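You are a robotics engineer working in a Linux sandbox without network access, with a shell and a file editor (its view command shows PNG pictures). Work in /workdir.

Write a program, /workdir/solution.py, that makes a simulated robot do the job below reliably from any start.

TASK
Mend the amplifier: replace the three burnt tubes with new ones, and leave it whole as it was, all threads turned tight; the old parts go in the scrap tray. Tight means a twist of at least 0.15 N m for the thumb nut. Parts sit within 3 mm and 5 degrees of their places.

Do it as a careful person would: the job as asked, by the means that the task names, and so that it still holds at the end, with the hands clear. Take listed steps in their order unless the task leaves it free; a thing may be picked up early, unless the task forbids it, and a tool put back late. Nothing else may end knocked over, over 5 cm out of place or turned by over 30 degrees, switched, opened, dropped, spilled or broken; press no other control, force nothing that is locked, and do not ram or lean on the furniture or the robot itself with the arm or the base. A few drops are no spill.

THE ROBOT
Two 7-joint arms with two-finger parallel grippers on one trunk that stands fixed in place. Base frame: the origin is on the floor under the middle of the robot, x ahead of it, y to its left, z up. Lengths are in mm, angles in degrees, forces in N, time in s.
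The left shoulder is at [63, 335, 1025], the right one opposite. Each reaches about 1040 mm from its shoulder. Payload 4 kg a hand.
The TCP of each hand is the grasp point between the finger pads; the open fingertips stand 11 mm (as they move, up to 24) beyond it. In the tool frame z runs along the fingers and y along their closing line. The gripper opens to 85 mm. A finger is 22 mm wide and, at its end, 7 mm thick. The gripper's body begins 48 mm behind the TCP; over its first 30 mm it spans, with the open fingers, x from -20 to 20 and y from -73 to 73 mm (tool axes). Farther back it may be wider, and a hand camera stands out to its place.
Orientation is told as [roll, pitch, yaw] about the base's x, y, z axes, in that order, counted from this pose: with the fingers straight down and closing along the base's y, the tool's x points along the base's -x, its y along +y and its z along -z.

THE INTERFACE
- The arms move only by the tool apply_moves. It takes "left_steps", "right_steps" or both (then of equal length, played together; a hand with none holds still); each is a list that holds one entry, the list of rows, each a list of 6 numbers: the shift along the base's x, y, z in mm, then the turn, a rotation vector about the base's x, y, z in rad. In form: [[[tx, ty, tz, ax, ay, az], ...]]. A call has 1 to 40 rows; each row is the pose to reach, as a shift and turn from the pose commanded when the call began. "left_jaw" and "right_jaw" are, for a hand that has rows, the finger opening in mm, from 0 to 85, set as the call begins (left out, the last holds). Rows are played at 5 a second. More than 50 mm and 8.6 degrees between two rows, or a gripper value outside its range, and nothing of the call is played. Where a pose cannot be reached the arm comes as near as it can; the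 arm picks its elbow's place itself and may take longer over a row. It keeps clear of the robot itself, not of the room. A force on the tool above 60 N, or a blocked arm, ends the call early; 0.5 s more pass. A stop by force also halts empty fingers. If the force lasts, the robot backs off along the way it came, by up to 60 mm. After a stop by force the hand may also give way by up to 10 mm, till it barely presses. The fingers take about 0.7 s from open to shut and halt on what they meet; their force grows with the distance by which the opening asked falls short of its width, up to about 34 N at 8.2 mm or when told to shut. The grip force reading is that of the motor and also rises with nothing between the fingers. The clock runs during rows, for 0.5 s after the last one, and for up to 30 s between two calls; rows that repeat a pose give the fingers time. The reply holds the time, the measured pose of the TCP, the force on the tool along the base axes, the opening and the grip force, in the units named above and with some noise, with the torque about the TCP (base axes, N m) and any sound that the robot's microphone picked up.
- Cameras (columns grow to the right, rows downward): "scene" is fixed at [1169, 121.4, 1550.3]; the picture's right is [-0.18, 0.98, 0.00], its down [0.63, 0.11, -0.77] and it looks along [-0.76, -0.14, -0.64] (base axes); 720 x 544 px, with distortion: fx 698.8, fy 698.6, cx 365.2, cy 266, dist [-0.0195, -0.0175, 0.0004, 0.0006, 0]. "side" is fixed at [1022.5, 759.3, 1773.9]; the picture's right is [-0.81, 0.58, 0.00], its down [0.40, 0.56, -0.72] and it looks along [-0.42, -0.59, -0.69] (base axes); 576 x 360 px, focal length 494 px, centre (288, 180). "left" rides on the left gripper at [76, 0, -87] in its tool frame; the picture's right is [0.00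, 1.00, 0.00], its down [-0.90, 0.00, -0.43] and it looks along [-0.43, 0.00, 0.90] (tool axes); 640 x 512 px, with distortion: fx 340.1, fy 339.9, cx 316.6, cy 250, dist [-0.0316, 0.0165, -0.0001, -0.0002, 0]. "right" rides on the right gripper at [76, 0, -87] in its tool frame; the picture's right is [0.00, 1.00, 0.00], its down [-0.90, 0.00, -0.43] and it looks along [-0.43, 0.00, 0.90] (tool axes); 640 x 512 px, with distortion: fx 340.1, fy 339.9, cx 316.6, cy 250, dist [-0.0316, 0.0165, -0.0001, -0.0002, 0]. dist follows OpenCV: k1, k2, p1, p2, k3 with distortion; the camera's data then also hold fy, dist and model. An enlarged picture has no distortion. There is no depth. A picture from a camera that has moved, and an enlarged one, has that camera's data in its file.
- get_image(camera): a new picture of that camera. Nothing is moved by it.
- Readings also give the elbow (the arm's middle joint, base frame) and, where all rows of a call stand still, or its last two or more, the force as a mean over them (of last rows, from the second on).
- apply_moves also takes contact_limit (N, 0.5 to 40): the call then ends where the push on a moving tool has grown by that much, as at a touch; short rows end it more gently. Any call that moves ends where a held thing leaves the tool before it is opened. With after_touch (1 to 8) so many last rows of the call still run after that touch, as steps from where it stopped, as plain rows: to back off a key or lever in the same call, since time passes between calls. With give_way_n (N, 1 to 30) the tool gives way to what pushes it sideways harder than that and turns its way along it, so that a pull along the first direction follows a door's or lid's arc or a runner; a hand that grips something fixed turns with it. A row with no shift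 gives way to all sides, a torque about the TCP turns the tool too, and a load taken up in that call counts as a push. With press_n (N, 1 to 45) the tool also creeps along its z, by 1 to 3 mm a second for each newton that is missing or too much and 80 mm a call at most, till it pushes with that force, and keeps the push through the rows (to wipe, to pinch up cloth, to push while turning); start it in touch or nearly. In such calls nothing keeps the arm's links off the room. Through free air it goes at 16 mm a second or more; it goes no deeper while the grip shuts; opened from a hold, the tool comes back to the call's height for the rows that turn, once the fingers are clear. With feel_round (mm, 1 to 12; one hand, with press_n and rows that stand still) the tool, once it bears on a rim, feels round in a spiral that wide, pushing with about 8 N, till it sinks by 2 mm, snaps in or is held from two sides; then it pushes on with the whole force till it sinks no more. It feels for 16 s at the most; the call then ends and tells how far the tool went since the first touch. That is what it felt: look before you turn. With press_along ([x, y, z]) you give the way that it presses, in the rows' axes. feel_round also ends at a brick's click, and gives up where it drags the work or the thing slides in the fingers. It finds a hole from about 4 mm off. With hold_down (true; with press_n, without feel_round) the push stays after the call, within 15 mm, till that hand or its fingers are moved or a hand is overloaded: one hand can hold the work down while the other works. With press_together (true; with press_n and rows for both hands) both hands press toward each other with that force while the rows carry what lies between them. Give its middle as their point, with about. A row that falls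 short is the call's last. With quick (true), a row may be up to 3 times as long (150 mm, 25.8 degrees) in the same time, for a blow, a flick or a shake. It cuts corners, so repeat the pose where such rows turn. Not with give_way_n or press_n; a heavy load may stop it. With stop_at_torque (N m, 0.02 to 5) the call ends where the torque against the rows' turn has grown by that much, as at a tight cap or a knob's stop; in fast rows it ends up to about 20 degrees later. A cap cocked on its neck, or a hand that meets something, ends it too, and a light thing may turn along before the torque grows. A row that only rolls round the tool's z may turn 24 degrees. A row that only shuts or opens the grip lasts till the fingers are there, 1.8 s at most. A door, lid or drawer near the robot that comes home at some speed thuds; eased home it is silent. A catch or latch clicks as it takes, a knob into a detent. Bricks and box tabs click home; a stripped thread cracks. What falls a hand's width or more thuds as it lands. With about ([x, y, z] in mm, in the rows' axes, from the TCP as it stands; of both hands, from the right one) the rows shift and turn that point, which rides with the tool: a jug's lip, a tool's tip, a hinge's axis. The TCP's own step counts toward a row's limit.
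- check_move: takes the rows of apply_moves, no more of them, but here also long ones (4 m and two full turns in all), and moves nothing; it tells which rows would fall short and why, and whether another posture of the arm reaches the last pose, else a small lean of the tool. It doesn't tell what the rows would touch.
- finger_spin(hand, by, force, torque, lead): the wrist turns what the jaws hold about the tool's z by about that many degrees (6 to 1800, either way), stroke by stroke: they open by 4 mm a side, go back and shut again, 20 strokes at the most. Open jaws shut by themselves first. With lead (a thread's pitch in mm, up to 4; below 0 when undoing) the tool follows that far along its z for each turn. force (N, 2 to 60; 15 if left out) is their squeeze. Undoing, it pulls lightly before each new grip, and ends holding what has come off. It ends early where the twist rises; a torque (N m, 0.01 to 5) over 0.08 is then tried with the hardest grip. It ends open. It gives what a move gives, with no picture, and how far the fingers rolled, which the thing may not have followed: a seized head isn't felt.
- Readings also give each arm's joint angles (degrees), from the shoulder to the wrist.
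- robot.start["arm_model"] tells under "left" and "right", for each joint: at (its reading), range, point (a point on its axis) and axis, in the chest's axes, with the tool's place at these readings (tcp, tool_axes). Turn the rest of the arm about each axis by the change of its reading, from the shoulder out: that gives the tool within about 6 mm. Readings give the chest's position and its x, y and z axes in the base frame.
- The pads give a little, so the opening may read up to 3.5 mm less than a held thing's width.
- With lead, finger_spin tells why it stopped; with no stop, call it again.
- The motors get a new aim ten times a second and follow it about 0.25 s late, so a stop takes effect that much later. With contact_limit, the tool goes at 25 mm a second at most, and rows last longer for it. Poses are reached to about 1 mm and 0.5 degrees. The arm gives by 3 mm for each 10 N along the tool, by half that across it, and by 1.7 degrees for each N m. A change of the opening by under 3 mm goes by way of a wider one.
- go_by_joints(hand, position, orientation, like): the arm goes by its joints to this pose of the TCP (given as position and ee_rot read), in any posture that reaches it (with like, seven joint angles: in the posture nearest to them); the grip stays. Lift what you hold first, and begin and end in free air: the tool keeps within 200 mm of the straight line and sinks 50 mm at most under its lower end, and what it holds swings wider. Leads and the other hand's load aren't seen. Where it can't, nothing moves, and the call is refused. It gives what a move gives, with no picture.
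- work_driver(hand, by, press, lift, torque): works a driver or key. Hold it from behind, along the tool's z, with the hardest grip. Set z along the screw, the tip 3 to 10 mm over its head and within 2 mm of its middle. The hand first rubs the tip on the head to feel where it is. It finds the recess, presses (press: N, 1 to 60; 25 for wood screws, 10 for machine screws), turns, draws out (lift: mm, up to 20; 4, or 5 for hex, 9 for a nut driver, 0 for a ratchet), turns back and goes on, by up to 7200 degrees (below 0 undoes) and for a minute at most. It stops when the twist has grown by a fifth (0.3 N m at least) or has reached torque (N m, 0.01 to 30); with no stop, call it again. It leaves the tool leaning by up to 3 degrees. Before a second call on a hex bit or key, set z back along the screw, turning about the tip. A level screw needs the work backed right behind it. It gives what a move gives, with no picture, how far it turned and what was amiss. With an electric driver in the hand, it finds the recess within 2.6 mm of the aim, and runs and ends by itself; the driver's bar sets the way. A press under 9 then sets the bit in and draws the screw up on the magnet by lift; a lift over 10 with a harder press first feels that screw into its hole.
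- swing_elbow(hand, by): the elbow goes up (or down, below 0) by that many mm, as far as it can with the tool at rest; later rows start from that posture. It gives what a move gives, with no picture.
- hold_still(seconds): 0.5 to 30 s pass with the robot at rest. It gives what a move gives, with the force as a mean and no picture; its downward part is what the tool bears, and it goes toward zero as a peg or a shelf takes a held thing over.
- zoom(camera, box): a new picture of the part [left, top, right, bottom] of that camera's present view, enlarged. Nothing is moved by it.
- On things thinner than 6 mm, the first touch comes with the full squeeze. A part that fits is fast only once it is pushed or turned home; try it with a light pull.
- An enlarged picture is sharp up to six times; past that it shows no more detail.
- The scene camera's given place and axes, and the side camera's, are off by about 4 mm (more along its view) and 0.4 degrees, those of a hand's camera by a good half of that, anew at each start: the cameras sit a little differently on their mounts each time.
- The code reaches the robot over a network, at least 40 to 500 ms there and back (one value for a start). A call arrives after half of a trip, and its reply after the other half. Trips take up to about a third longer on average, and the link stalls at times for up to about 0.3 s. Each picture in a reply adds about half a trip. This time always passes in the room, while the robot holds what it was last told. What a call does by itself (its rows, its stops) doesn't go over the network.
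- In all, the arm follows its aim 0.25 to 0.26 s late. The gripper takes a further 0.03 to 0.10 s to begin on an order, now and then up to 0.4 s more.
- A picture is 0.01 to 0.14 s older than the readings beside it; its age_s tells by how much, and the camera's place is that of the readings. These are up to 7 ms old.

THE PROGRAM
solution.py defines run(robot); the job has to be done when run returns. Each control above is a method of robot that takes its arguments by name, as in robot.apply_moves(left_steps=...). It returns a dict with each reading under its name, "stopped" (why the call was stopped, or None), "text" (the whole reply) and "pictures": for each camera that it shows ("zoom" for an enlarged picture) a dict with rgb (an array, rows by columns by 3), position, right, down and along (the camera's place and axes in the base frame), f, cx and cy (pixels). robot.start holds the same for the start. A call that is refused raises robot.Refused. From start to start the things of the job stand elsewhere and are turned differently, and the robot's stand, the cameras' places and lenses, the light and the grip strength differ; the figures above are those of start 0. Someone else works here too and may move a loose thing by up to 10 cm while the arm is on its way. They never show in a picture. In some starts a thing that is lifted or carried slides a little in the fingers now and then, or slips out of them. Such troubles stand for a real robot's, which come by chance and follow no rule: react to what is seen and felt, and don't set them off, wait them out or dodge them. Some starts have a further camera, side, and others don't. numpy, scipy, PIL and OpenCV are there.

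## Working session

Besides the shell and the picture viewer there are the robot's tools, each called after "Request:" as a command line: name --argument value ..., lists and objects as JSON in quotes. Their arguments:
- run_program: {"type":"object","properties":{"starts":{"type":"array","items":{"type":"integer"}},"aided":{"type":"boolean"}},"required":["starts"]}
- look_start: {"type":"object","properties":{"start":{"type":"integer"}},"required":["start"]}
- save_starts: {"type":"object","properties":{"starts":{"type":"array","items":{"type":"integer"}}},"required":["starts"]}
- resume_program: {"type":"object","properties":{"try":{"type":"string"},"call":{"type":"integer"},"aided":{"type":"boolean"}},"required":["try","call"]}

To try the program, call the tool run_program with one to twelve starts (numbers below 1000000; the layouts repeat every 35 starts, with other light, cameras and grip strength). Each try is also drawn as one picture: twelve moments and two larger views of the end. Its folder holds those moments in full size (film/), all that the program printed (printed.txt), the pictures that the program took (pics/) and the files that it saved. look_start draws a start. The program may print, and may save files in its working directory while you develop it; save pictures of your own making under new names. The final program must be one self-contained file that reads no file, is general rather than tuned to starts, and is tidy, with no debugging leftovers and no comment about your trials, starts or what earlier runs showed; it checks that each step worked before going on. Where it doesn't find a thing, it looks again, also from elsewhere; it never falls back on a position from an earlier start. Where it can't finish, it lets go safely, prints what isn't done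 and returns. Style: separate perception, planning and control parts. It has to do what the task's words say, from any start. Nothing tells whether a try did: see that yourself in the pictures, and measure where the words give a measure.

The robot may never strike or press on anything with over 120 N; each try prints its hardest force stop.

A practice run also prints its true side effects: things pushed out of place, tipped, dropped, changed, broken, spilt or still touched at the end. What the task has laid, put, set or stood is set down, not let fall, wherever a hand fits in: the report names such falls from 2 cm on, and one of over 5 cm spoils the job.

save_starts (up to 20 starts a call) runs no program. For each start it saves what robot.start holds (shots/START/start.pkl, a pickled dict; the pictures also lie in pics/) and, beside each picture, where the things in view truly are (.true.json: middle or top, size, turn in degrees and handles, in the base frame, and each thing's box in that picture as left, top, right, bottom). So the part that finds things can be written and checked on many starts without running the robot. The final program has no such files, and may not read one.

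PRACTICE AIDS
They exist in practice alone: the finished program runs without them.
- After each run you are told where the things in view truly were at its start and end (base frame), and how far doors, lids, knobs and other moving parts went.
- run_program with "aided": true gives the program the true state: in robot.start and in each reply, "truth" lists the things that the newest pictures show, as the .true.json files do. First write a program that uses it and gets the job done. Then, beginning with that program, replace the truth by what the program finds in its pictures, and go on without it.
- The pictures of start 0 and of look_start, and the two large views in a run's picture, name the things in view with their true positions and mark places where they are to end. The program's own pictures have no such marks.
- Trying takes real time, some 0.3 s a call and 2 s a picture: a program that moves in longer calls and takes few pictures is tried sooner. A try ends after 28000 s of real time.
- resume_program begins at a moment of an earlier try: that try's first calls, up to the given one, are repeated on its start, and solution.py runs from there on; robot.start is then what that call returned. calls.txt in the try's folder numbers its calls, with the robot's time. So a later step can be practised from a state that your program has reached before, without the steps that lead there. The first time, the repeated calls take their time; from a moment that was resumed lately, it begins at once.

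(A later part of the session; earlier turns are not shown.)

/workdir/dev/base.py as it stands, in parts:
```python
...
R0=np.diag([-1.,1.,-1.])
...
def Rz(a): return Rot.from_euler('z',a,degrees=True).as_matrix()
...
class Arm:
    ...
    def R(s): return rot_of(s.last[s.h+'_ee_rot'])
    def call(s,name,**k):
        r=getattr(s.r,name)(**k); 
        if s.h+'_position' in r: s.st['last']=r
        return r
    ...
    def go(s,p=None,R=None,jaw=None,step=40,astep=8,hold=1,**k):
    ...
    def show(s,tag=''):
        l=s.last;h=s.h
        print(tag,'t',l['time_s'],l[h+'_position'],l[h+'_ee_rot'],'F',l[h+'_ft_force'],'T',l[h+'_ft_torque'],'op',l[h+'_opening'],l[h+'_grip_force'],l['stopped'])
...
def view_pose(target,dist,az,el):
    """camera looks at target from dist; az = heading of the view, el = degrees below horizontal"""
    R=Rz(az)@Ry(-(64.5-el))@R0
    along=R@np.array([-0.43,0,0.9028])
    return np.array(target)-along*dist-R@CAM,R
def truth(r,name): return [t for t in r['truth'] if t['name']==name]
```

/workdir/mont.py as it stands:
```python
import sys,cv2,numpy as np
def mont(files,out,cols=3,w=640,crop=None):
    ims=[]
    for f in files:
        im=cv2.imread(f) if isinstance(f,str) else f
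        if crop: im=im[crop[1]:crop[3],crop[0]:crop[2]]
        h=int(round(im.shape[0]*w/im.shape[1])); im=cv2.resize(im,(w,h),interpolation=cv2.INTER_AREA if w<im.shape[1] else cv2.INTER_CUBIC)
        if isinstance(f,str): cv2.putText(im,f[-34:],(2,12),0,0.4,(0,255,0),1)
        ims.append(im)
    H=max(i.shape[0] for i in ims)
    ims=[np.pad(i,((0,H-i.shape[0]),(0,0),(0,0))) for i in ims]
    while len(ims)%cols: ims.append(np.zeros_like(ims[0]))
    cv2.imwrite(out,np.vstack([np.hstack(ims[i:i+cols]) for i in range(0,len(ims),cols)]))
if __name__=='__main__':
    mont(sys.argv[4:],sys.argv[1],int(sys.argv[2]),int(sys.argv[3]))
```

Request:
run_program --starts '[0]' --aided true

```text
start 0: the program ran to its end; ended at 29 s after 26 calls; force stops 0; side effects: none; picture: runs/003_start0/film.png
truly, at the start (base frame, mm): headphone amplifier middle [625.0, -8.0, 880.0], turned -85.0 degrees; tube guard middle [601.0, -10.0, 938.0], turned -85.0 degrees; tube middle [604.0, 236.0, 839.0], turned -160.0 degrees; tube middle [565.0, 304.0, 837.0], turned -54.0 degrees; tube middle [614.0, 301.0, 811.0], turned -102.0 degrees; tube middle [608.0, -91.0, 879.0], turned -85.0 degrees; thumb nut middle [601.0, -10.0, 951.0], turned -85.0 degrees; burnt tube middle [594.0, 72.0, 892.0], turned -85.0 degrees; burnt tube middle [598.0, 26.0, 890.0], turned -85.0 degrees; burnt tube middle [605.0, -50.0, 879.0], turned -85.0 degrees; tamp scrap top [625.0, -281.0, 804.0], turned -82.0 degrees; scrap tray middle [625.0, -281.0, 815.0], turned -82.0 degrees
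truly, at the end (base frame, mm): headphone amplifier middle [625.0, -8.0, 880.0], turned -85.0 degrees; tube guard middle [601.0, -10.0, 938.0], turned -85.0 degrees; tube middle [604.0, 236.0, 839.0], turned -160.0 degrees; tube middle [565.0, 304.0, 837.0], turned -54.0 degrees; tube middle [614.0, 301.0, 811.0], turned -102.0 degrees; tube middle [608.0, -91.0, 879.0], turned -85.0 degrees; thumb nut middle [601.0, -10.0, 951.0], turned -85.0 degrees; burnt tube middle [594.0, 72.0, 892.0], turned -85.0 degrees; burnt tube middle [598.0, 26.0, 890.0], turned -85.0 degrees; burnt tube middle [605.0, -50.0, 879.0], turned -85.0 degrees; tamp scrap top [625.0, -281.0, 804.0], turned -82.0 degrees; tube holder middle [670.0, 247.0, 813.0], turned -104.0 degrees; battery tester test button middle [829.0, 309.0, 827.0], slid to -0.0 (shut 0.0, open 3.0); rechargeable battery middle [795.0, 184.0, 811.0], turned -90.0 degrees; battery tester middle [845.0, 340.0, 818.0], turned -90.0 degrees; rechargeable battery middle [828.0, 185.0, 811.0], turned -93.0 degrees
truly, parts that move: battery tester test button slides from 0 (shut) to 3 (open) mm: -0 at the start, -0 to -0 on the way, -0 at the end
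rot', 'left_ft_force', 'left_ft_torque', 'left_opening', 'left_grip_force', 'left_joint angles', 'left_elbow', 'right_position', 'right_ee_rot', 'right_ft_force', 'right_ft_torque', 'right_opening', 'right_grip_force', 'right_joint angles', 'right_elbow', "left joints allow a turn about the tool's z of", 'chest position', 'chest axes', 'truth', 'pictures']) []
time_s: 3.5
left_position: [348.6, 400.3, 1151.0]
left_ee_rot: [-0.1, 0.0, 0.0]
left_ft_force: [0.1, 0.7, 0.5]
left_ft_torque: [0.08, -0.01, -0.04]
left_opening: 85.0
left_grip_force: 0.1
left_joint angles: [72.5, -15.2, 67.3, 91.0, 14.0, 94.9, 175.4]
left_elbow: [36.6, 434.4, 1434.8]
right_position: [412.4, -203.4, 1144.7]
right_ee_rot: [0.1, -0.1, 0.0]
right_ft_force: [-0.2, 0.3, 0.6]
right_ft_torque: [-0.01, -0.03, 0.01]
right_opening: 85.2
right_grip_force: 0.1
right_joint angles: [-19.9, 13.5, -51.9, 78.2, 10.6, 93.2, 149.4]
right_elbow: [145.4, -370.2, 1436.9]
left joints allow a turn about the tool's z of: [40.0, -360.0]
chest position: [0.1, -0.1, 1024.7]
chest axes: [[1.0, 0.0, 0.0], [0.0, 1.0, 0.0], [0.0, 0.0, 1.0]]
[ 636.28599013   -8.         1038.74941615]
 t 6.9 [545.0, -85.0, 1084.8] [0.2, 15.1, -0.1] F [-0.4, -0.6, 0.3] T [-0.01, -0.01, -0.01] op 85.2 0.0 None
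[ 545.30882275   -8.         1029.79329505]
 t 8.9 [546.4, -9.9, 1024.3] [-0.1, -9.5, -0.1] F [0.2, -0.5, -0.3] T [-0.02, 0.01, -0.03] op 85.2 0.0 None
[465.28827683  -8.         989.68113695]
 t 11.1 [465.5, -8.5, 990.3] [0.1, -39.6, 0.1] F [-0.3, 0.3, 0.6] T [0.01, -0.01, 0.02] op 85.2 0.0 None
3.96 times; it has an f, cx and cy of its own {'position': array([ 352. ,   -9.4, 1009.6]), 'right': array([-0.0021,  1.    ,  0.    ]), 'down': array([4.218e-01, 9.000e-04, 9.067e-01]), 'along': array([ 0.9066,  0.0019, -0.4218]), 'f': 1348.4, 'cx': -13.6, 'cy': 400.1, 'age_s': 0.024, 'rgb': (512, 640, 3)}
 t 16.9 [595.5, 238.3, 960.0] [-0.1, 5.7, -10.1] F [-0.4, -0.9, 0.3] T [-0.02, -0.02, 0.01] op 85.0 0.1 None
 t 19.3 [517.4, 249.7, 926.0] [-0.2, -34.8, -9.9] F [-0.7, 1.2, 0.9] T [0.02, 0.01, 0.01] op 85.0 0.0 None
 t 21.9 [552.2, 307.0, 959.0] [0.1, 5.5, -10.0] F [-0.8, 1.1, 0.4] T [-0.01, -0.01, 0.03] op 85.0 0.2 None
 t 24.3 [480.3, 318.4, 923.9] [0.1, -34.3, -9.9] F [0.6, 0.7, 0.7] T [0.02, 0.03, -0.02] op 85.0 0.0 None
 t 26.8 [599.4, 301.9, 933.4] [0.0, 5.4, -9.9] F [0.1, -1.1, -0.6] T [0.0, -0.02, 0.0] op 85.0 0.0 None
 t 29.0 [530.9, 318.2, 897.4] [0.2, -34.6, -10.1] F [-1.1, 0.0, -0.1] T [0.01, -0.02, 0.0] op 85.0 0.1 None
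```

```bash
cd /workdir; ls runs/003_start0 runs/003_start0/pics; cat runs/003_start0/calls.txt | head -8 | cut -c1-200; python3 mont.py m.png 3 640 $(ls runs/003_start0/pics/*.png | grep -v 000_ | head -9); python3 mont.py m2.png 3 640 $(ls runs/003_start0/pics/*.png | grep -v 000_ | tail -6)
```

```text
runs/003_start0:
calls.txt
film
film.png
pics
printed.txt
solution.py

runs/003_start0/pics:
000_left.json
000_left.png
000_right.json
000_right.png
000_scene.json
000_scene.png
000_side.json
000_side.png
004_right.json
004_right.png
005_zoom.json
005_zoom.png
006_zoom.json
006_zoom.png
008_right.json
008_right.png
009_zoom.json
009_zoom.png
010_zoom.json
010_zoom.png
012_right.json
012_right.png
013_zoom.json
013_zoom.png
014_zoom.json
014_zoom.png
018_zoom.json
018_zoom.png
021_zoom.json
021_zoom.png
023_zoom.json
023_zoom.png
025_zoom.json
025_zoom.png
028_zoom.json
028_zoom.png
030_zoom.json
030_zoom.png
1 3.5 s apply_moves
2 6.9 s apply_moves
3 7.0 s get_image
4 7.1 s zoom
5 7.2 s zoom
6 8.9 s apply_moves
7 8.9 s get_image
8 9.1 s zoom
```

View /workdir/m.png

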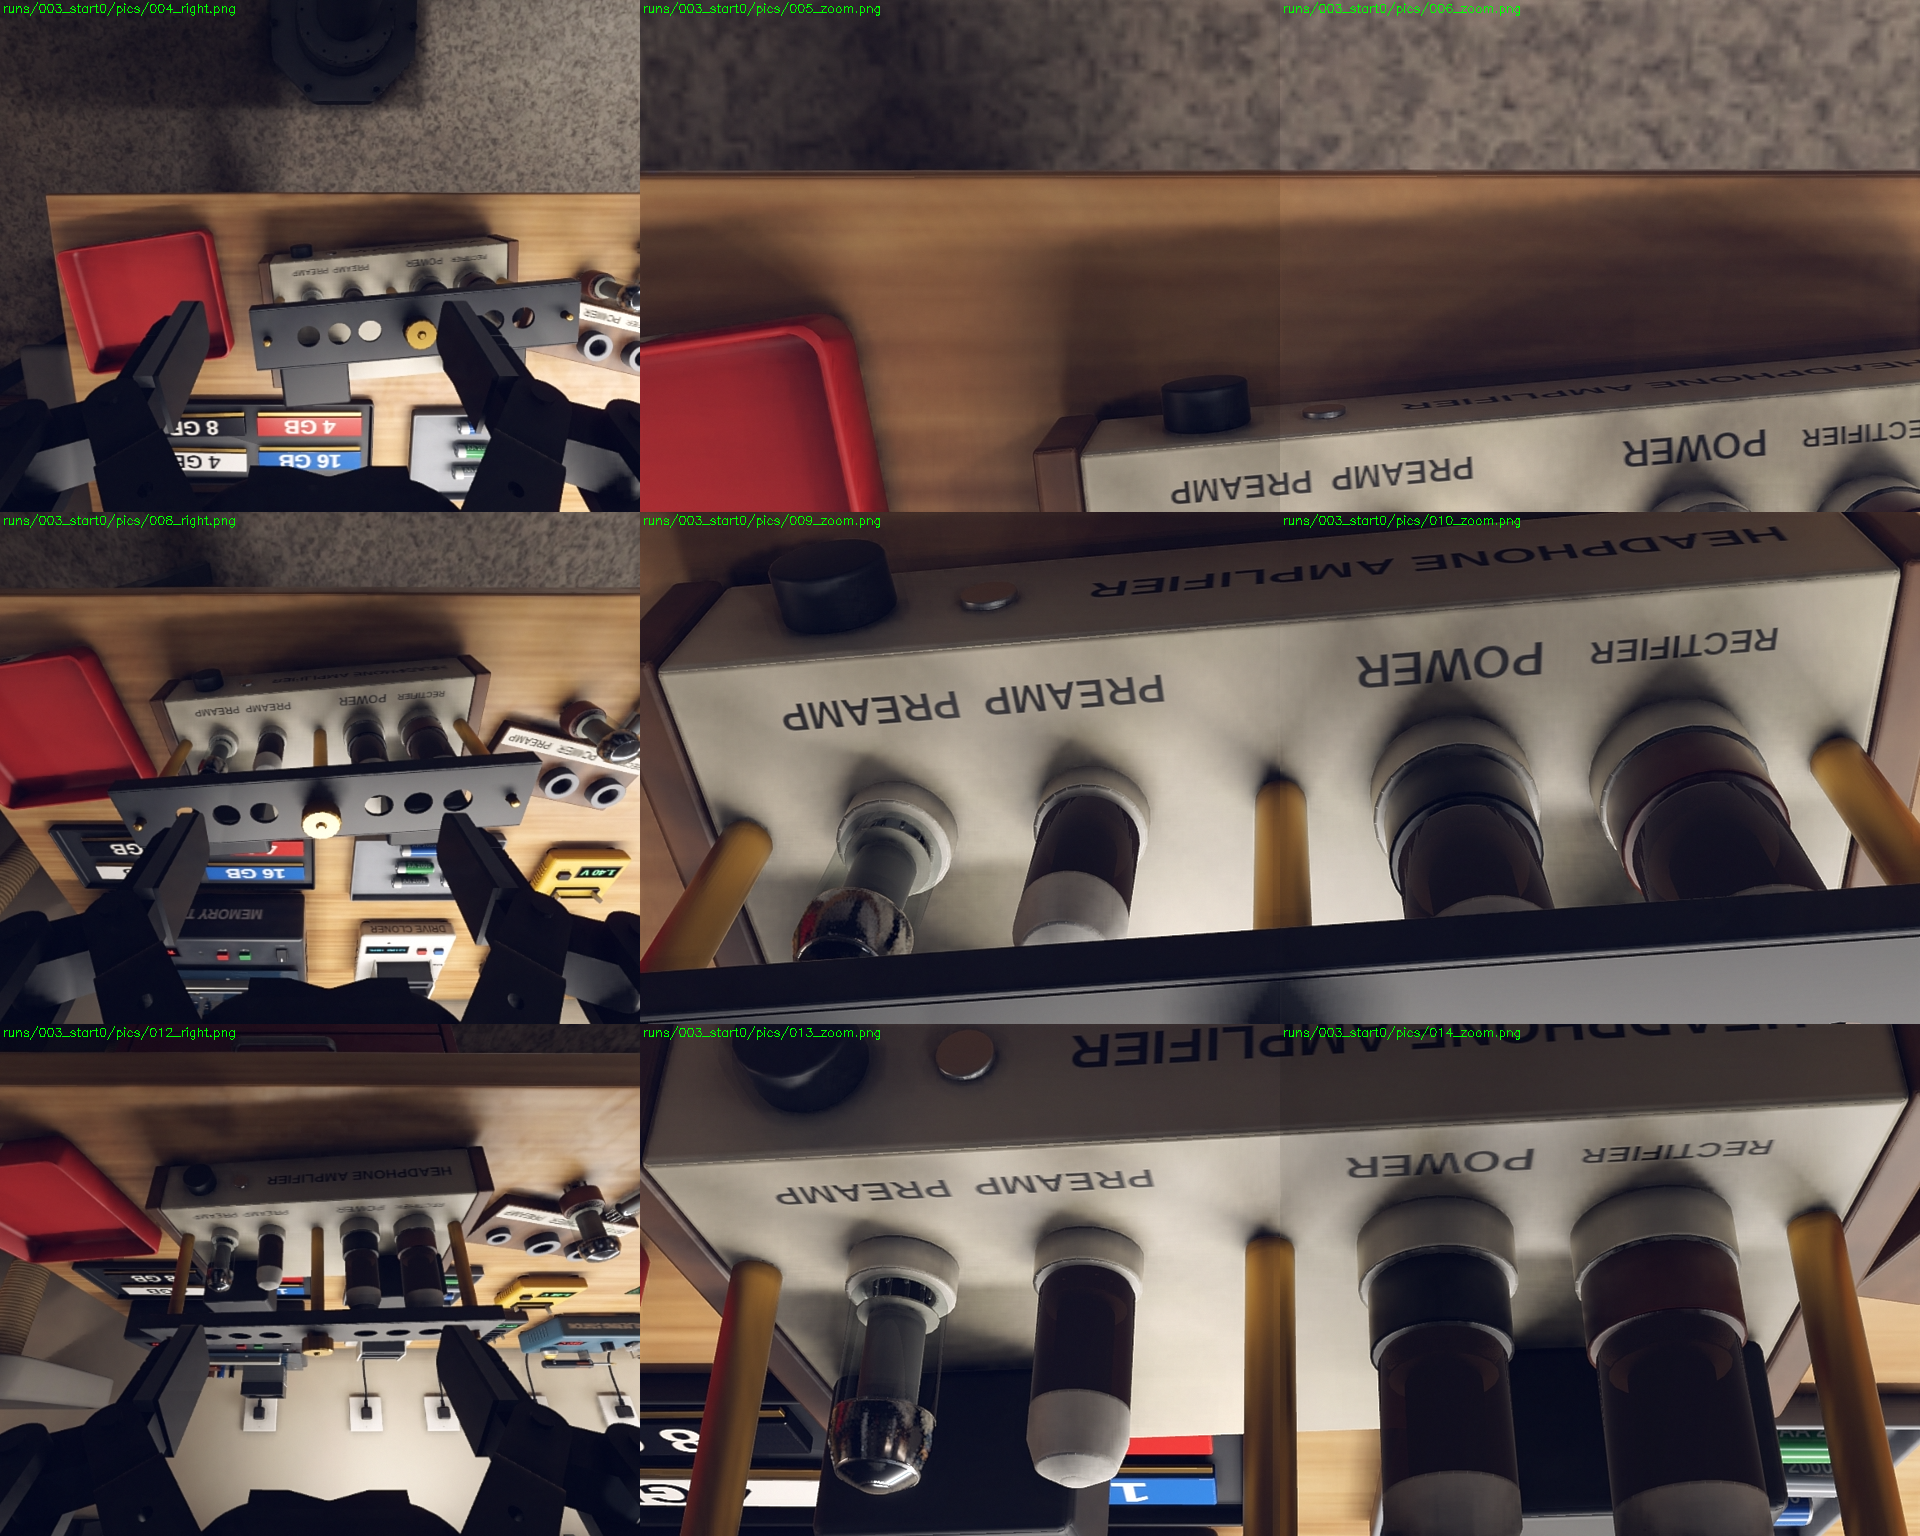

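View /workdir/m2.png

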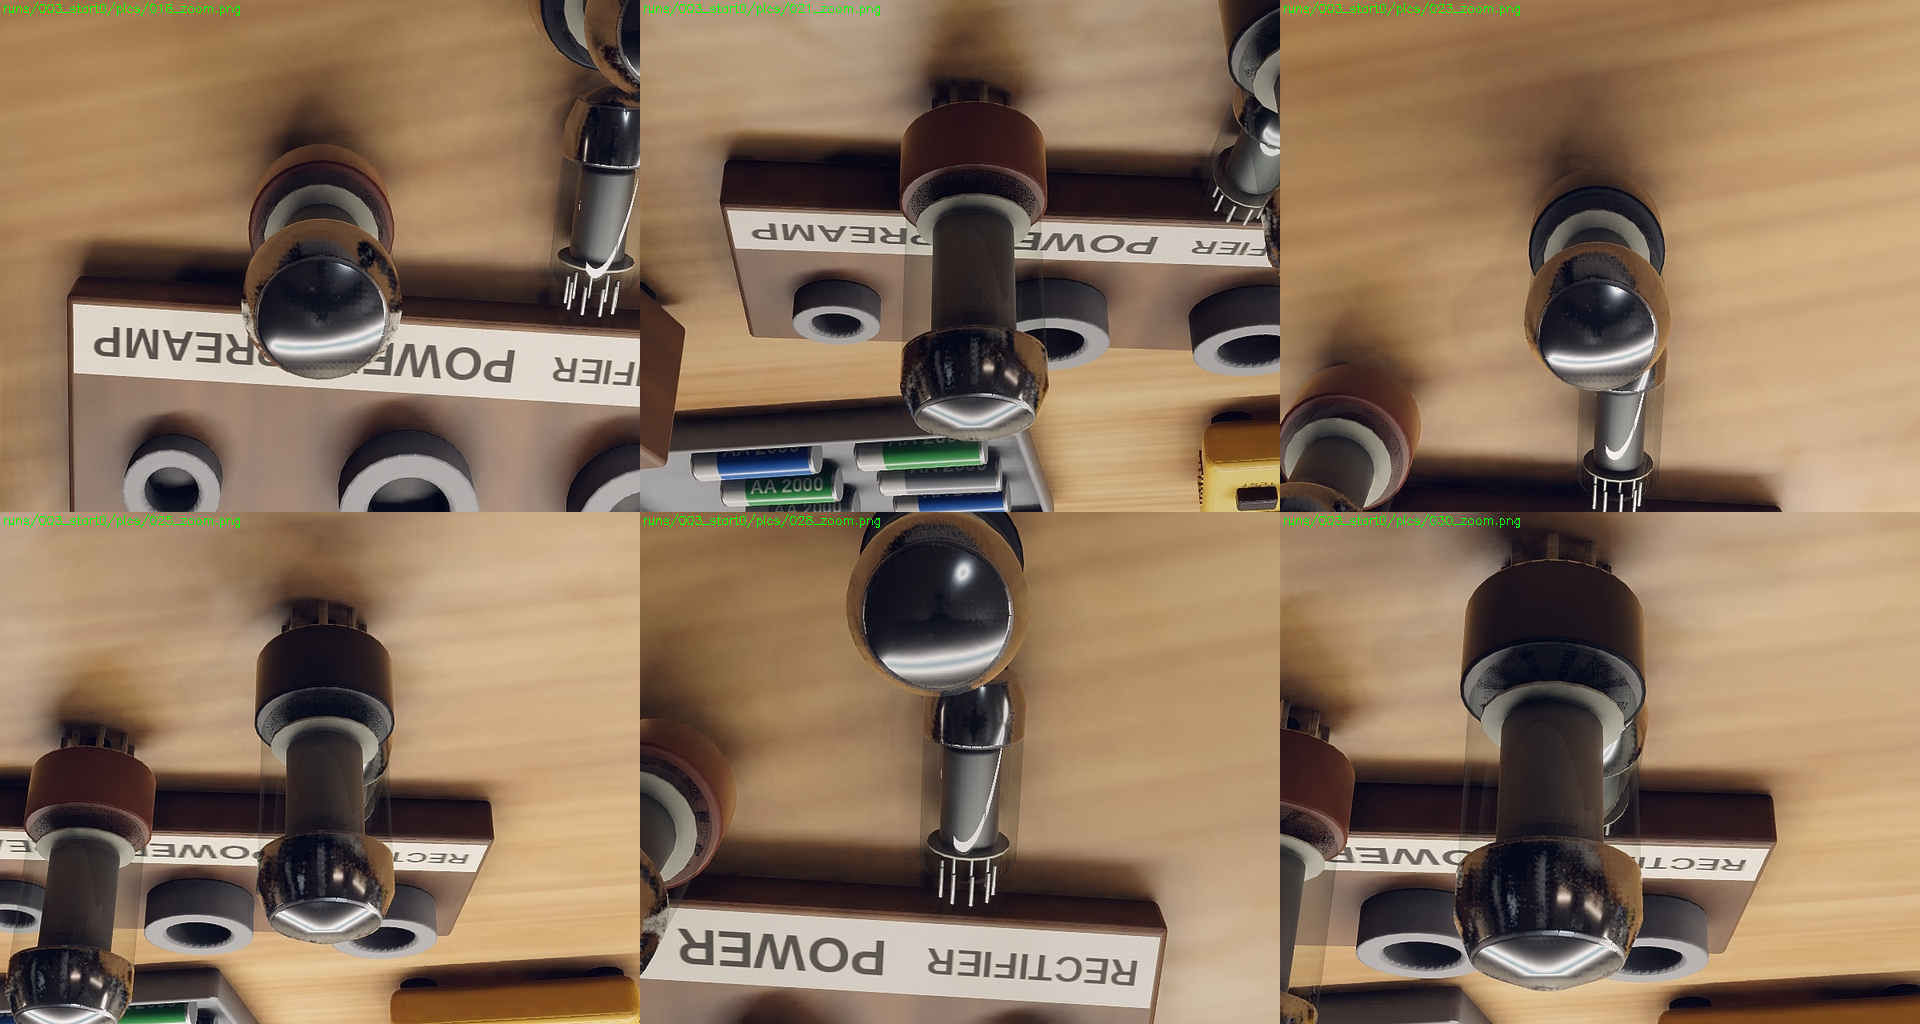

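```bash
cd /workdir; cat > dev/e2.py <<'E'
def txt(r): print('   >>',[l for l in r['text'].split('\n') if not l.startswith(('left','right','chest','time_s'))], r['stopped'])
def tr(robot,names):
    r=robot.get_image(camera='scene')
    for t in r['truth']:
        if t['name'] in names: print('   TR',t['name'],t.get('centre'),t['yaw'],t.get('tilt'))
def run(robot):
    st={'last':robot.start}
    L=Arm(robot,'left',st);R=Arm(robot,'right',st)
    nut=np.array(truth(robot.start,'thumb nut')[0]['centre'])
    L.go([350,400,1150],R0)
    R.go(nut+[0,0,100],Rz(5)@R0,jaw=45);R.show()
    robot.zoom(camera='right',box=[266,200,372,285])
    p,Rm=view_pose(nut,150,5,10)
    R.go(p+[0,0,40],Rm,jaw=85);R.go(p,Rm);R.show()
    robot.zoom(camera='right',box=[263,207,370,293])
    R.go(p+[0,0,60],Rm)
    R.go(nut+[0,0,100],Rz(5)@R0,jaw=45);R.show()
    R.go([nut[0],nut[1],970],Rz(5)@R0,contact_limit=8);R.show()
    robot.get_image(camera='right')
    for i in range(3):
        r=R.call('finger_spin',hand='right',by=-720,force=20,lead=-1.0);txt(r);R.show('spin')
        tr(robot,['thumb nut'])
    robot.get_image(camera='right')
E
cat dev/base.py dev/e2.py > solution.py
```

```text
(no output)
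```

Request:
run_program --starts '[0]' --aided true

```text
start 0: the program ran to its end; ended at 222 s after 17 calls; force stops 0; side effects: none; picture: runs/004_start0/film.png
truly, at the start (base frame, mm): headphone amplifier middle [625.0, -8.0, 880.0], turned -85.0 degrees; tube guard middle [601.0, -10.0, 938.0], turned -85.0 degrees; tube middle [604.0, 236.0, 839.0], turned -160.0 degrees; tube middle [565.0, 304.0, 837.0], turned -54.0 degrees; tube middle [614.0, 301.0, 811.0], turned -102.0 degrees; tube middle [608.0, -91.0, 879.0], turned -85.0 degrees; thumb nut middle [601.0, -10.0, 951.0], turned -85.0 degrees; burnt tube middle [594.0, 72.0, 892.0], turned -85.0 degrees; burnt tube middle [598.0, 26.0, 890.0], turned -85.0 degrees; burnt tube middle [605.0, -50.0, 879.0], turned -85.0 degrees; tamp scrap top [625.0, -281.0, 804.0], turned -82.0 degrees; scrap tray middle [625.0, -281.0, 815.0], turned -82.0 degrees
truly, at the end (base frame, mm): headphone amplifier middle [625.0, -8.0, 880.0], turned -85.0 degrees; tube guard middle [601.0, -10.0, 938.0], turned -85.0 degrees; tube middle [604.0, 236.0, 839.0], turned -160.0 degrees; tube middle [565.0, 304.0, 837.0], turned -54.0 degrees; tube middle [614.0, 301.0, 811.0], turned -102.0 degrees; tube middle [608.0, -91.0, 879.0], turned -85.0 degrees; thumb nut middle [601.0, -10.0, 957.0], turned -88.0 degrees; burnt tube middle [594.0, 72.0, 892.0], turned -85.0 degrees; burnt tube middle [598.0, 26.0, 890.0], turned -85.0 degrees; burnt tube middle [605.0, -50.0, 879.0], turned -85.0 degrees; tamp scrap top [625.0, -281.0, 804.0], turned -82.0 degrees; memory stick middle [791.0, -96.0, 807.0], turned -90.0 degrees; rechargeable battery middle [796.0, 118.0, 811.0],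 turned -89.0 degrees; memory stick middle [841.0, -96.0, 807.0], turned -90.0 degrees; rechargeable battery middle [831.0, 117.0, 811.0], turned -91.0 degrees; tube holder middle [670.0, 247.0, 813.0], turned -104.0 degrees
 t 6.0 [601.6, -11.1, 1052.8] [0.0, 0.2, 4.8] F [-0.4, -0.6, 0.5] T [-0.01, -0.01, -0.01] op 45.2 0.0 None
 t 9.8 [568.4, -12.9, 989.8] [-0.3, -54.9, 5.3] F [-0.2, 0.0, -0.6] T [0.0, -0.01, 0.01] op 85.3 0.0 None
 t 13.9 [601.9, -9.8, 1051.4] [0.0, 0.0, 5.2] F [0.0, 0.2, 0.7] T [-0.01, -0.03, 0.01] op 45.1 0.1 None
 t 17.9 [600.5, -9.8, 969.4] [-0.1, 0.0, 4.7] F [-0.2, -0.2, -0.3] T [-0.03, 0.01, 0.04] op 45.1 0.0 None
   >> ['fingers rolled: -720.0', 'strokes: 5'] None
spin t 84.9 [601.4, -9.7, 971.6] [-0.1, -0.3, 4.7] F [-0.1, 0.1, -0.8] T [0.01, -0.01, 0.03] op 36.6 0.0 None
   TR thumb nut [601.0, -10.0, 953.0] -85.0 0
   >> ['fingers rolled: -720.0', 'strokes: 5'] None
spin t 152.4 [601.4, -10.9, 974.1] [0.4, -0.8, 4.5] F [0.7, 0.1, 0.8] T [0.02, 0.02, 0.03] op 36.2 0.0 None
   TR thumb nut [601.0, -10.0, 955.0] -86.0 0
   >> ['fingers rolled: -720.0', 'strokes: 5'] None
spin t 221.4 [601.0, -10.0, 976.1] [0.6, -0.6, 4.5] F [0.4, 0.3, 0.1] T [0.0, -0.04, -0.03] op 36.2 0.0 None
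   TR thumb nut [601.0, -10.0, 957.0] -88.0 0
```

```bash
cd /workdir; python3 mont.py m.png 2 640 $(ls runs/004_start0/pics/*.png | grep -v -e 000_ -e scene)
```

```text
(no output)
```

View /workdir/m.png

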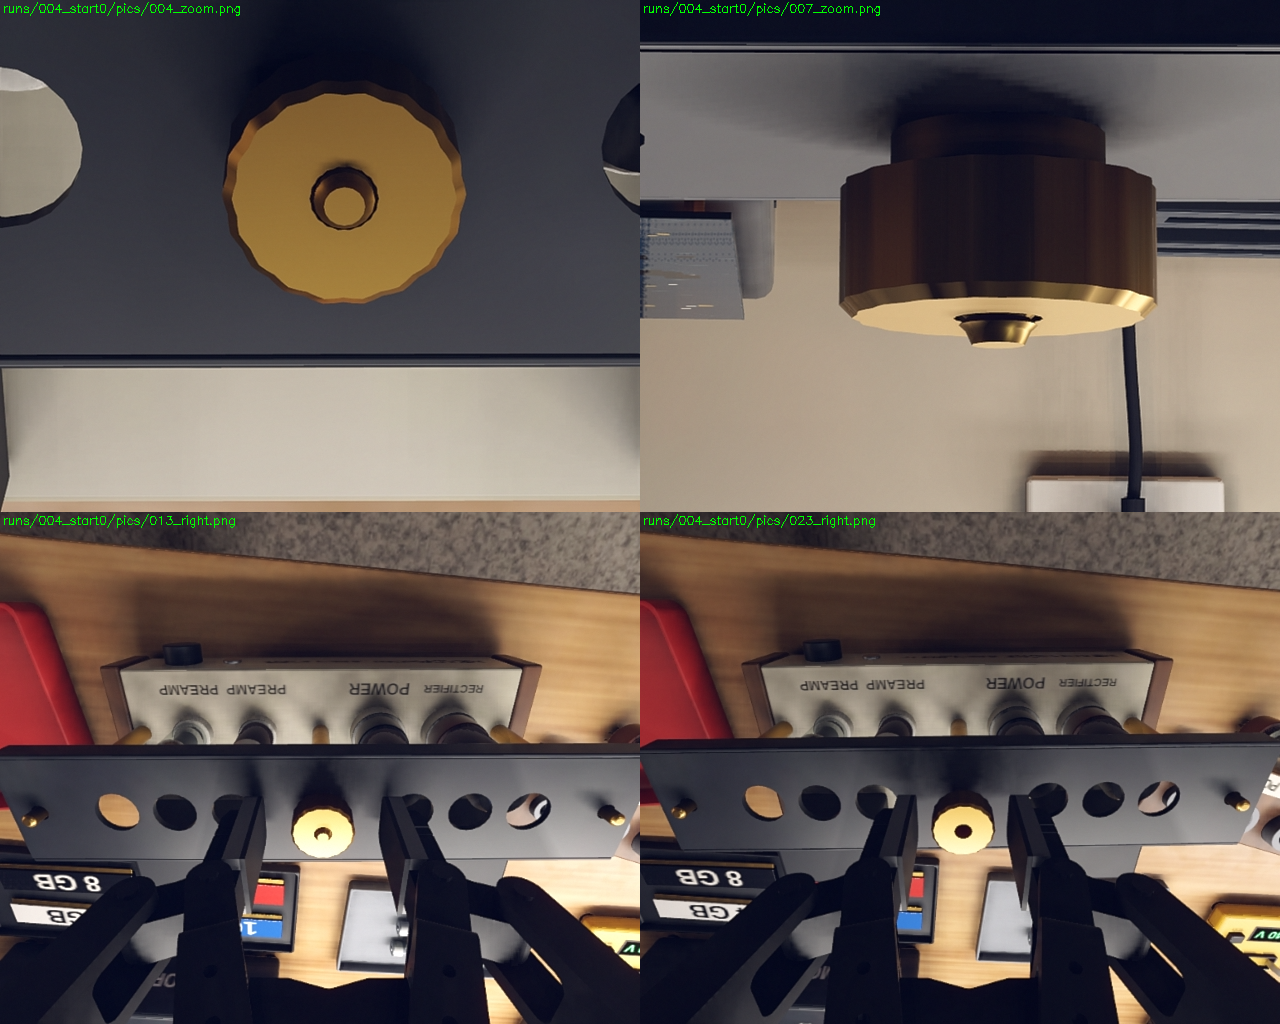

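```bash
cd /workdir; cat >> dev/base.py <<'E'
def txt(r): print('   >>',[l for l in r['text'].split('\n') if not l.startswith(('left','right','chest','time_s'))], r['stopped'])
def tr(robot,names,cam='scene'):
    r=robot.get_image(camera=cam)
    for t in r['truth']:
        if t['name'] in names: print('   TR',t['name'],t.get('centre'),t['yaw'],t.get('tilt'))
    return r
E
cat > dev/e3.py <<'E'
def run(robot):
    st={'last':robot.start}
    L=Arm(robot,'left',st);R=Arm(robot,'right',st)
    R.call('hold_still',seconds=0.5)
    for i in range(4):
        t0=time.time()
        r=R.call('finger_spin',hand='right',by=-1080,force=20,lead=-1.0);txt(r);R.show('spin')
        print(time.time()-t0)
        tr(robot,['thumb nut'],'right')
        if r['right_opening']<28: break
E
cat dev/base.py dev/e3.py > solution.py
```

```text
(no output)
```

Request:
resume_program --try "runs/004_start0" --call 17 --aided true

```text
start 0: the program ran to its end; ended at 240 s after 3 calls; force stops 0; side effects: tamp nut is still touched; picture: runs/005_start0/film.png
truly, at the start (base frame, mm): headphone amplifier middle [625.0, -8.0, 880.0], turned -85.0 degrees; tube guard middle [601.0, -10.0, 938.0], turned -85.0 degrees; tube middle [604.0, 236.0, 839.0], turned -160.0 degrees; tube middle [565.0, 304.0, 837.0], turned -54.0 degrees; tube middle [614.0, 301.0, 811.0], turned -102.0 degrees; tube middle [608.0, -91.0, 879.0], turned -85.0 degrees; thumb nut middle [601.0, -10.0, 951.0], turned -85.0 degrees; burnt tube middle [594.0, 72.0, 892.0], turned -85.0 degrees; burnt tube middle [598.0, 26.0, 890.0], turned -85.0 degrees; burnt tube middle [605.0, -50.0, 879.0], turned -85.0 degrees; tamp scrap top [625.0, -281.0, 804.0], turned -82.0 degrees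; scrap tray middle [625.0, -281.0, 815.0], turned -82.0 degrees
truly, at the end (base frame, mm): headphone amplifier middle [625.0, -8.0, 880.0], turned -85.0 degrees; tube guard middle [601.0, -10.0, 938.0], turned -85.0 degrees; tube middle [604.0, 236.0, 839.0], turned -160.0 degrees; tube middle [565.0, 304.0, 837.0], turned -54.0 degrees; tube middle [614.0, 301.0, 811.0], turned -102.0 degrees; tube middle [608.0, -91.0, 879.0], turned -85.0 degrees; thumb nut middle [602.0, -10.0, 964.0], turned 108.0 degrees; burnt tube middle [594.0, 72.0, 892.0], turned -85.0 degrees; burnt tube middle [598.0, 26.0, 890.0], turned -85.0 degrees; burnt tube middle [605.0, -50.0, 879.0], turned -85.0 degrees; tamp scrap top [625.0, -281.0, 804.0], turned -82.0 degrees; memory stick middle [791.0, -96.0, 807.0], turned -90.0 degrees; rechargeable battery middle [796.0, 118.0, 811.0], turned -89.0 degrees; memory stick middle [841.0, -96.0, 807.0], turned -90.0 degrees; rechargeable battery middle [831.0, 117.0, 811.0], turned -91.0 degrees; tube holder middle [670.0, 247.0, 813.0], turned -104.0 degrees
   >> ['fingers rolled: -200.0', 'strokes: 2', 'stopped: it has come off its thread and is still held'] it has come off its thread and is still held
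spin t 239.5 [602.1, -10.1, 983.6] [1.3, -0.6, 25.0] F [0.6, -0.7, -0.3] T [0.01, 0.01, 0.0] op 24.1 33.8 it has come off its thread and is still held
22.548115015029907
   TR thumb nut [602.0, -10.0, 964.0] 108.0 3
```

```bash
cd /workdir; cat > dev/util.py <<'E'
import numpy as np, cv2, json, glob
def load(f):
    f=f.replace('.png','').replace('.json','')
    c=json.load(open(f+'.json')); c={k:(np.array(v) if isinstance(v,list) else v) for k,v in c.items()}
    c['rgb']=cv2.imread(f+'.png')[:,:,::-1].copy(); return c
def proj(c,P):
    P=np.asarray(P,float)-c['position']; z=P@c['along']; x=P@c['right']/z; y=P@c['down']/z
    if 'dist' in c:
        k1,k2,p1,p2,k3=c['dist']; r=x*x+y*y; g=1+k1*r+k2*r*r
        x,y=x*g+2*p1*x*y+p2*(r+2*x*x),y*g+p1*(r+2*y*y)+2*p2*x*y
    return np.stack([c['cx']+c['f']*x,c['cy']+c.get('fy',c['f'])*y],-1)
def ortho(c,o,ex,ey,xr,yr,res):
    X,Y=np.meshgrid(np.arange(*xr,res),np.arange(*yr,res))
    uv=proj(c,np.array(o)+X[...,None]*np.array(ex)+Y[...,None]*np.array(ey)).astype(np.float32)
    return cv2.remap(c['rgb'],uv[...,0],uv[...,1],cv2.INTER_LINEAR)
def grid(im,xr,yr,res,step=20):
    im=im.copy()
    for x in range(int(np.ceil(xr[0]/step))*step,xr[1],step):
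        u=int((x-xr[0])/res); cv2.line(im,(u,0),(u,8),(0,255,0)); cv2.putText(im,str(x),(u-8,20),0,0.35,(0,255,0))
        for y in range(int(np.ceil(yr[0]/step))*step,yr[1],step): cv2.circle(im,(u,int((y-yr[0])/res)),1,(0,255,0),-1)
    for y in range(int(np.ceil(yr[0]/step))*step,yr[1],step):
        v=int((y-yr[0])/res); cv2.putText(im,str(y),(2,v+3),0,0.35,(0,255,0))
    return im
def save(f,im): cv2.imwrite(f,im[:,:,::-1] if im.ndim==3 else im)
E
cat runs/005_start0/calls.txt | tail -4
cat > dev/e4.py <<'E'
def run(robot):
    st={'last':robot.start}
    L=Arm(robot,'left',st);R=Arm(robot,'right',st)
    R.call('hold_still',seconds=0.5)
    r=R.call('finger_spin',hand='right',by=-1080,force=20,lead=-1.0);txt(r);R.show('spin')
    R.go(R.p+[0,0,30],step=10);R.show()
    robot.zoom(camera='right',box=[250,270,390,382])
    R.go([510,-165,1010],Rz(90)@R0)
    R.go([510,-165,840]);R.show()
    r=R.go([510,-165,815],contact_limit=3);R.show('nut down');txt(r)
    R.go(jaw=45,hold=3);R.go(R.p+[0,0,200])
    tr(robot,['thumb nut'],'right')
    N=np.array([601,-10,944.]); A=Rz(5)
    R.go(N+[0,0,130],Rz(95)@R0,jaw=85);R.show()
    robot.get_image(camera='right')
    R.go(N+A@[0,0,21],jaw=75,contact_limit=8);R.show()
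    robot.get_image(camera='right');robot.zoom(camera='scene',box=[220,240,480,480])
    R.go(jaw=0,hold=4);R.show('guard grip')
    r=R.go(R.p+[0,0,30],step=5,hold=3);R.show('guard up')
    tr(robot,['tube guard'],'right')
    R.go(R.p+A@[68,0,0],step=20);R.show()
    r=R.go(R.p+[0,0,-90],contact_limit=4);R.show('guard down');txt(r)
    R.go(jaw=75,hold=3);R.go(R.p+[0,0,130]);
    tr(robot,['tube guard'],'right');robot.zoom(camera='scene',box=[220,240,480,480])
    R.go(N+[0,0,80],Rz(5)@R0,jaw=85);R.show()
    robot.get_image(camera='right')
E
cat dev/base.py dev/e4.py > solution.py
```

```text
17 219.5 s get_image
18 220.6 s hold_still
19 239.5 s finger_spin
20 239.6 s get_image
```

Request:
resume_program --try "runs/004_start0" --call 17 --aided true

```text
start 0: the program ran to its end; ended at 268 s after 26 calls; force stops 0; side effects: none; picture: runs/006_start0/film.png
truly, at the start (base frame, mm): headphone amplifier middle [625.0, -8.0, 880.0], turned -85.0 degrees; tube guard middle [601.0, -10.0, 938.0], turned -85.0 degrees; tube middle [604.0, 236.0, 839.0], turned -160.0 degrees; tube middle [565.0, 304.0, 837.0], turned -54.0 degrees; tube middle [614.0, 301.0, 811.0], turned -102.0 degrees; tube middle [608.0, -91.0, 879.0], turned -85.0 degrees; thumb nut middle [601.0, -10.0, 951.0], turned -85.0 degrees; burnt tube middle [594.0, 72.0, 892.0], turned -85.0 degrees; burnt tube middle [598.0, 26.0, 890.0], turned -85.0 degrees; burnt tube middle [605.0, -50.0, 879.0], turned -85.0 degrees; tamp scrap top [625.0, -281.0, 804.0], turned -82.0 degrees; scrap tray middle [625.0, -281.0, 815.0], turned -82.0 degrees
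truly, at the end (base frame, mm): headphone amplifier middle [625.0, -8.0, 880.0], turned -85.0 degrees; tube guard middle [601.0, -10.0, 938.0], turned -85.0 degrees; tube middle [604.0, 236.0, 839.0], turned -160.0 degrees; tube middle [565.0, 304.0, 837.0], turned -54.0 degrees; tube middle [614.0, 301.0, 811.0], turned -102.0 degrees; tube middle [608.0, -91.0, 879.0], turned -85.0 degrees; thumb nut middle [512.0, -165.0, 807.0], turned 151.0 degrees; burnt tube middle [594.0, 72.0, 892.0], turned -85.0 degrees; burnt tube middle [598.0, 26.0, 890.0], turned -85.0 degrees; burnt tube middle [605.0, -50.0, 879.0], turned -85.0 degrees; tamp scrap top [625.0, -281.0, 804.0], turned -82.0 degrees; memory stick middle [791.0, -96.0, 807.0], turned -90.0 degrees; rechargeable battery middle [796.0, 118.0, 811.0], turned -89.0 degrees; memory stick middle [841.0, -96.0, 807.0], turned -90.0 degrees; rechargeable battery middle [831.0, 117.0, 811.0], turned -91.0 degrees; tube holder middle [670.0, 247.0, 813.0], turned -104.0 degrees
   >> ['fingers rolled: -200.0', 'strokes: 2', 'stopped: it has come off its thread and is still held'] it has come off its thread and is still held
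spin t 239.5 [602.3, -9.9, 983.6] [1.3, -0.6, 25.0] F [-0.7, -0.4, -0.2] T [-0.02, -0.01, -0.02] op 24.2 33.4 it has come off its thread and is still held
 t 240.9 [601.2, -9.5, 1012.6] [1.2, -0.6, 25.0] F [-0.1, 0.2, -1.1] T [-0.01, 0.0, -0.02] op 24.2 33.8 None
 t 245.3 [513.5, -167.4, 842.3] [0.3, -0.6, 68.1] F [-0.7, -0.3, -0.6] T [0.0, 0.01, 0.03] op 24.2 33.6 None
STOP stopped in row 1 (right hand): the force on the tool changed by as much as was asked; the commanded pose now lies on the row's line, as far along as the tool got
nut down t 246.9 [512.1, -165.1, 827.1] [0.2, -0.6, 68.1] F [-0.8, 0.1, 0.3] T [0.0, -0.02, 0.0] op 23.7 33.7 stopped in row 1 (right hand): the force on the tool changed by as much as was asked; the commanded pose now lies on the row's line, as far along as the tool got
   >> ["stopped in row 1 (right hand): the force on the tool changed by as much as was asked; the commanded pose now lies on the row's line, as far along as the tool got"] stopped in row 1 (right hand): the force on the tool changed by as much as was asked; the commanded pose now lies on the row's line, as far along as the tool got
   TR thumb nut [512.0, -165.0, 807.0] 151.0 0
 t 251.7 [516.2, -154.0, 1025.9] [0.2, -0.6, 68.6] F [-0.2, 0.7, 0.1] T [0.03, 0.01, 0.02] op 84.6 0.1 None
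 t 253.4 [525.4, -137.7, 1017.0] [-0.1, -0.8, 68.5] F [1.0, 0.4, 0.3] T [0.0, -0.03, -0.01] op 75.5 0.0 None
guard grip t 255.8 [525.6, -137.6, 1017.0] [-0.1, -0.8, 68.6] F [-1.1, -0.2, -0.1] T [0.05, 0.01, 0.0] op 0.0 27.0 None
guard up t 257.0 [523.6, -136.9, 1028.4] [-0.1, -0.8, 68.1] F [0.0, -0.8, -0.1] T [-0.01, -0.01, 0.0] op 0.0 26.9 None
   TR tube guard [601.0, -10.0, 938.0] -85.0 0
 t 257.9 [525.7, -136.5, 1028.1] [-0.5, -1.1, 68.1] F [0.2, 0.0, 0.1] T [0.02, 0.02, 0.0] op 0.0 26.9 None
guard down t 262.3 [527.9, -135.8, 937.9] [-0.5, -1.1, 68.0] F [-0.2, -0.5, -0.2] T [0.0, 0.0, 0.02] op 0.0 27.4 None
   >> [] None
   TR tube guard [601.0, -10.0, 938.0] -85.0 0
 t 268.3 [597.8, -9.8, 1022.8] [-0.2, 0.4, 5.0] F [0.1, 0.9, -1.0] T [-0.03, -0.01, 0.01] op 85.1 0.1 None
```

```bash
cd /workdir; python3 mont.py m.png 3 600 $(ls runs/006_start0/pics/*.png | grep -v -e 000_ | tail -9)
```

```text
(no output)
```

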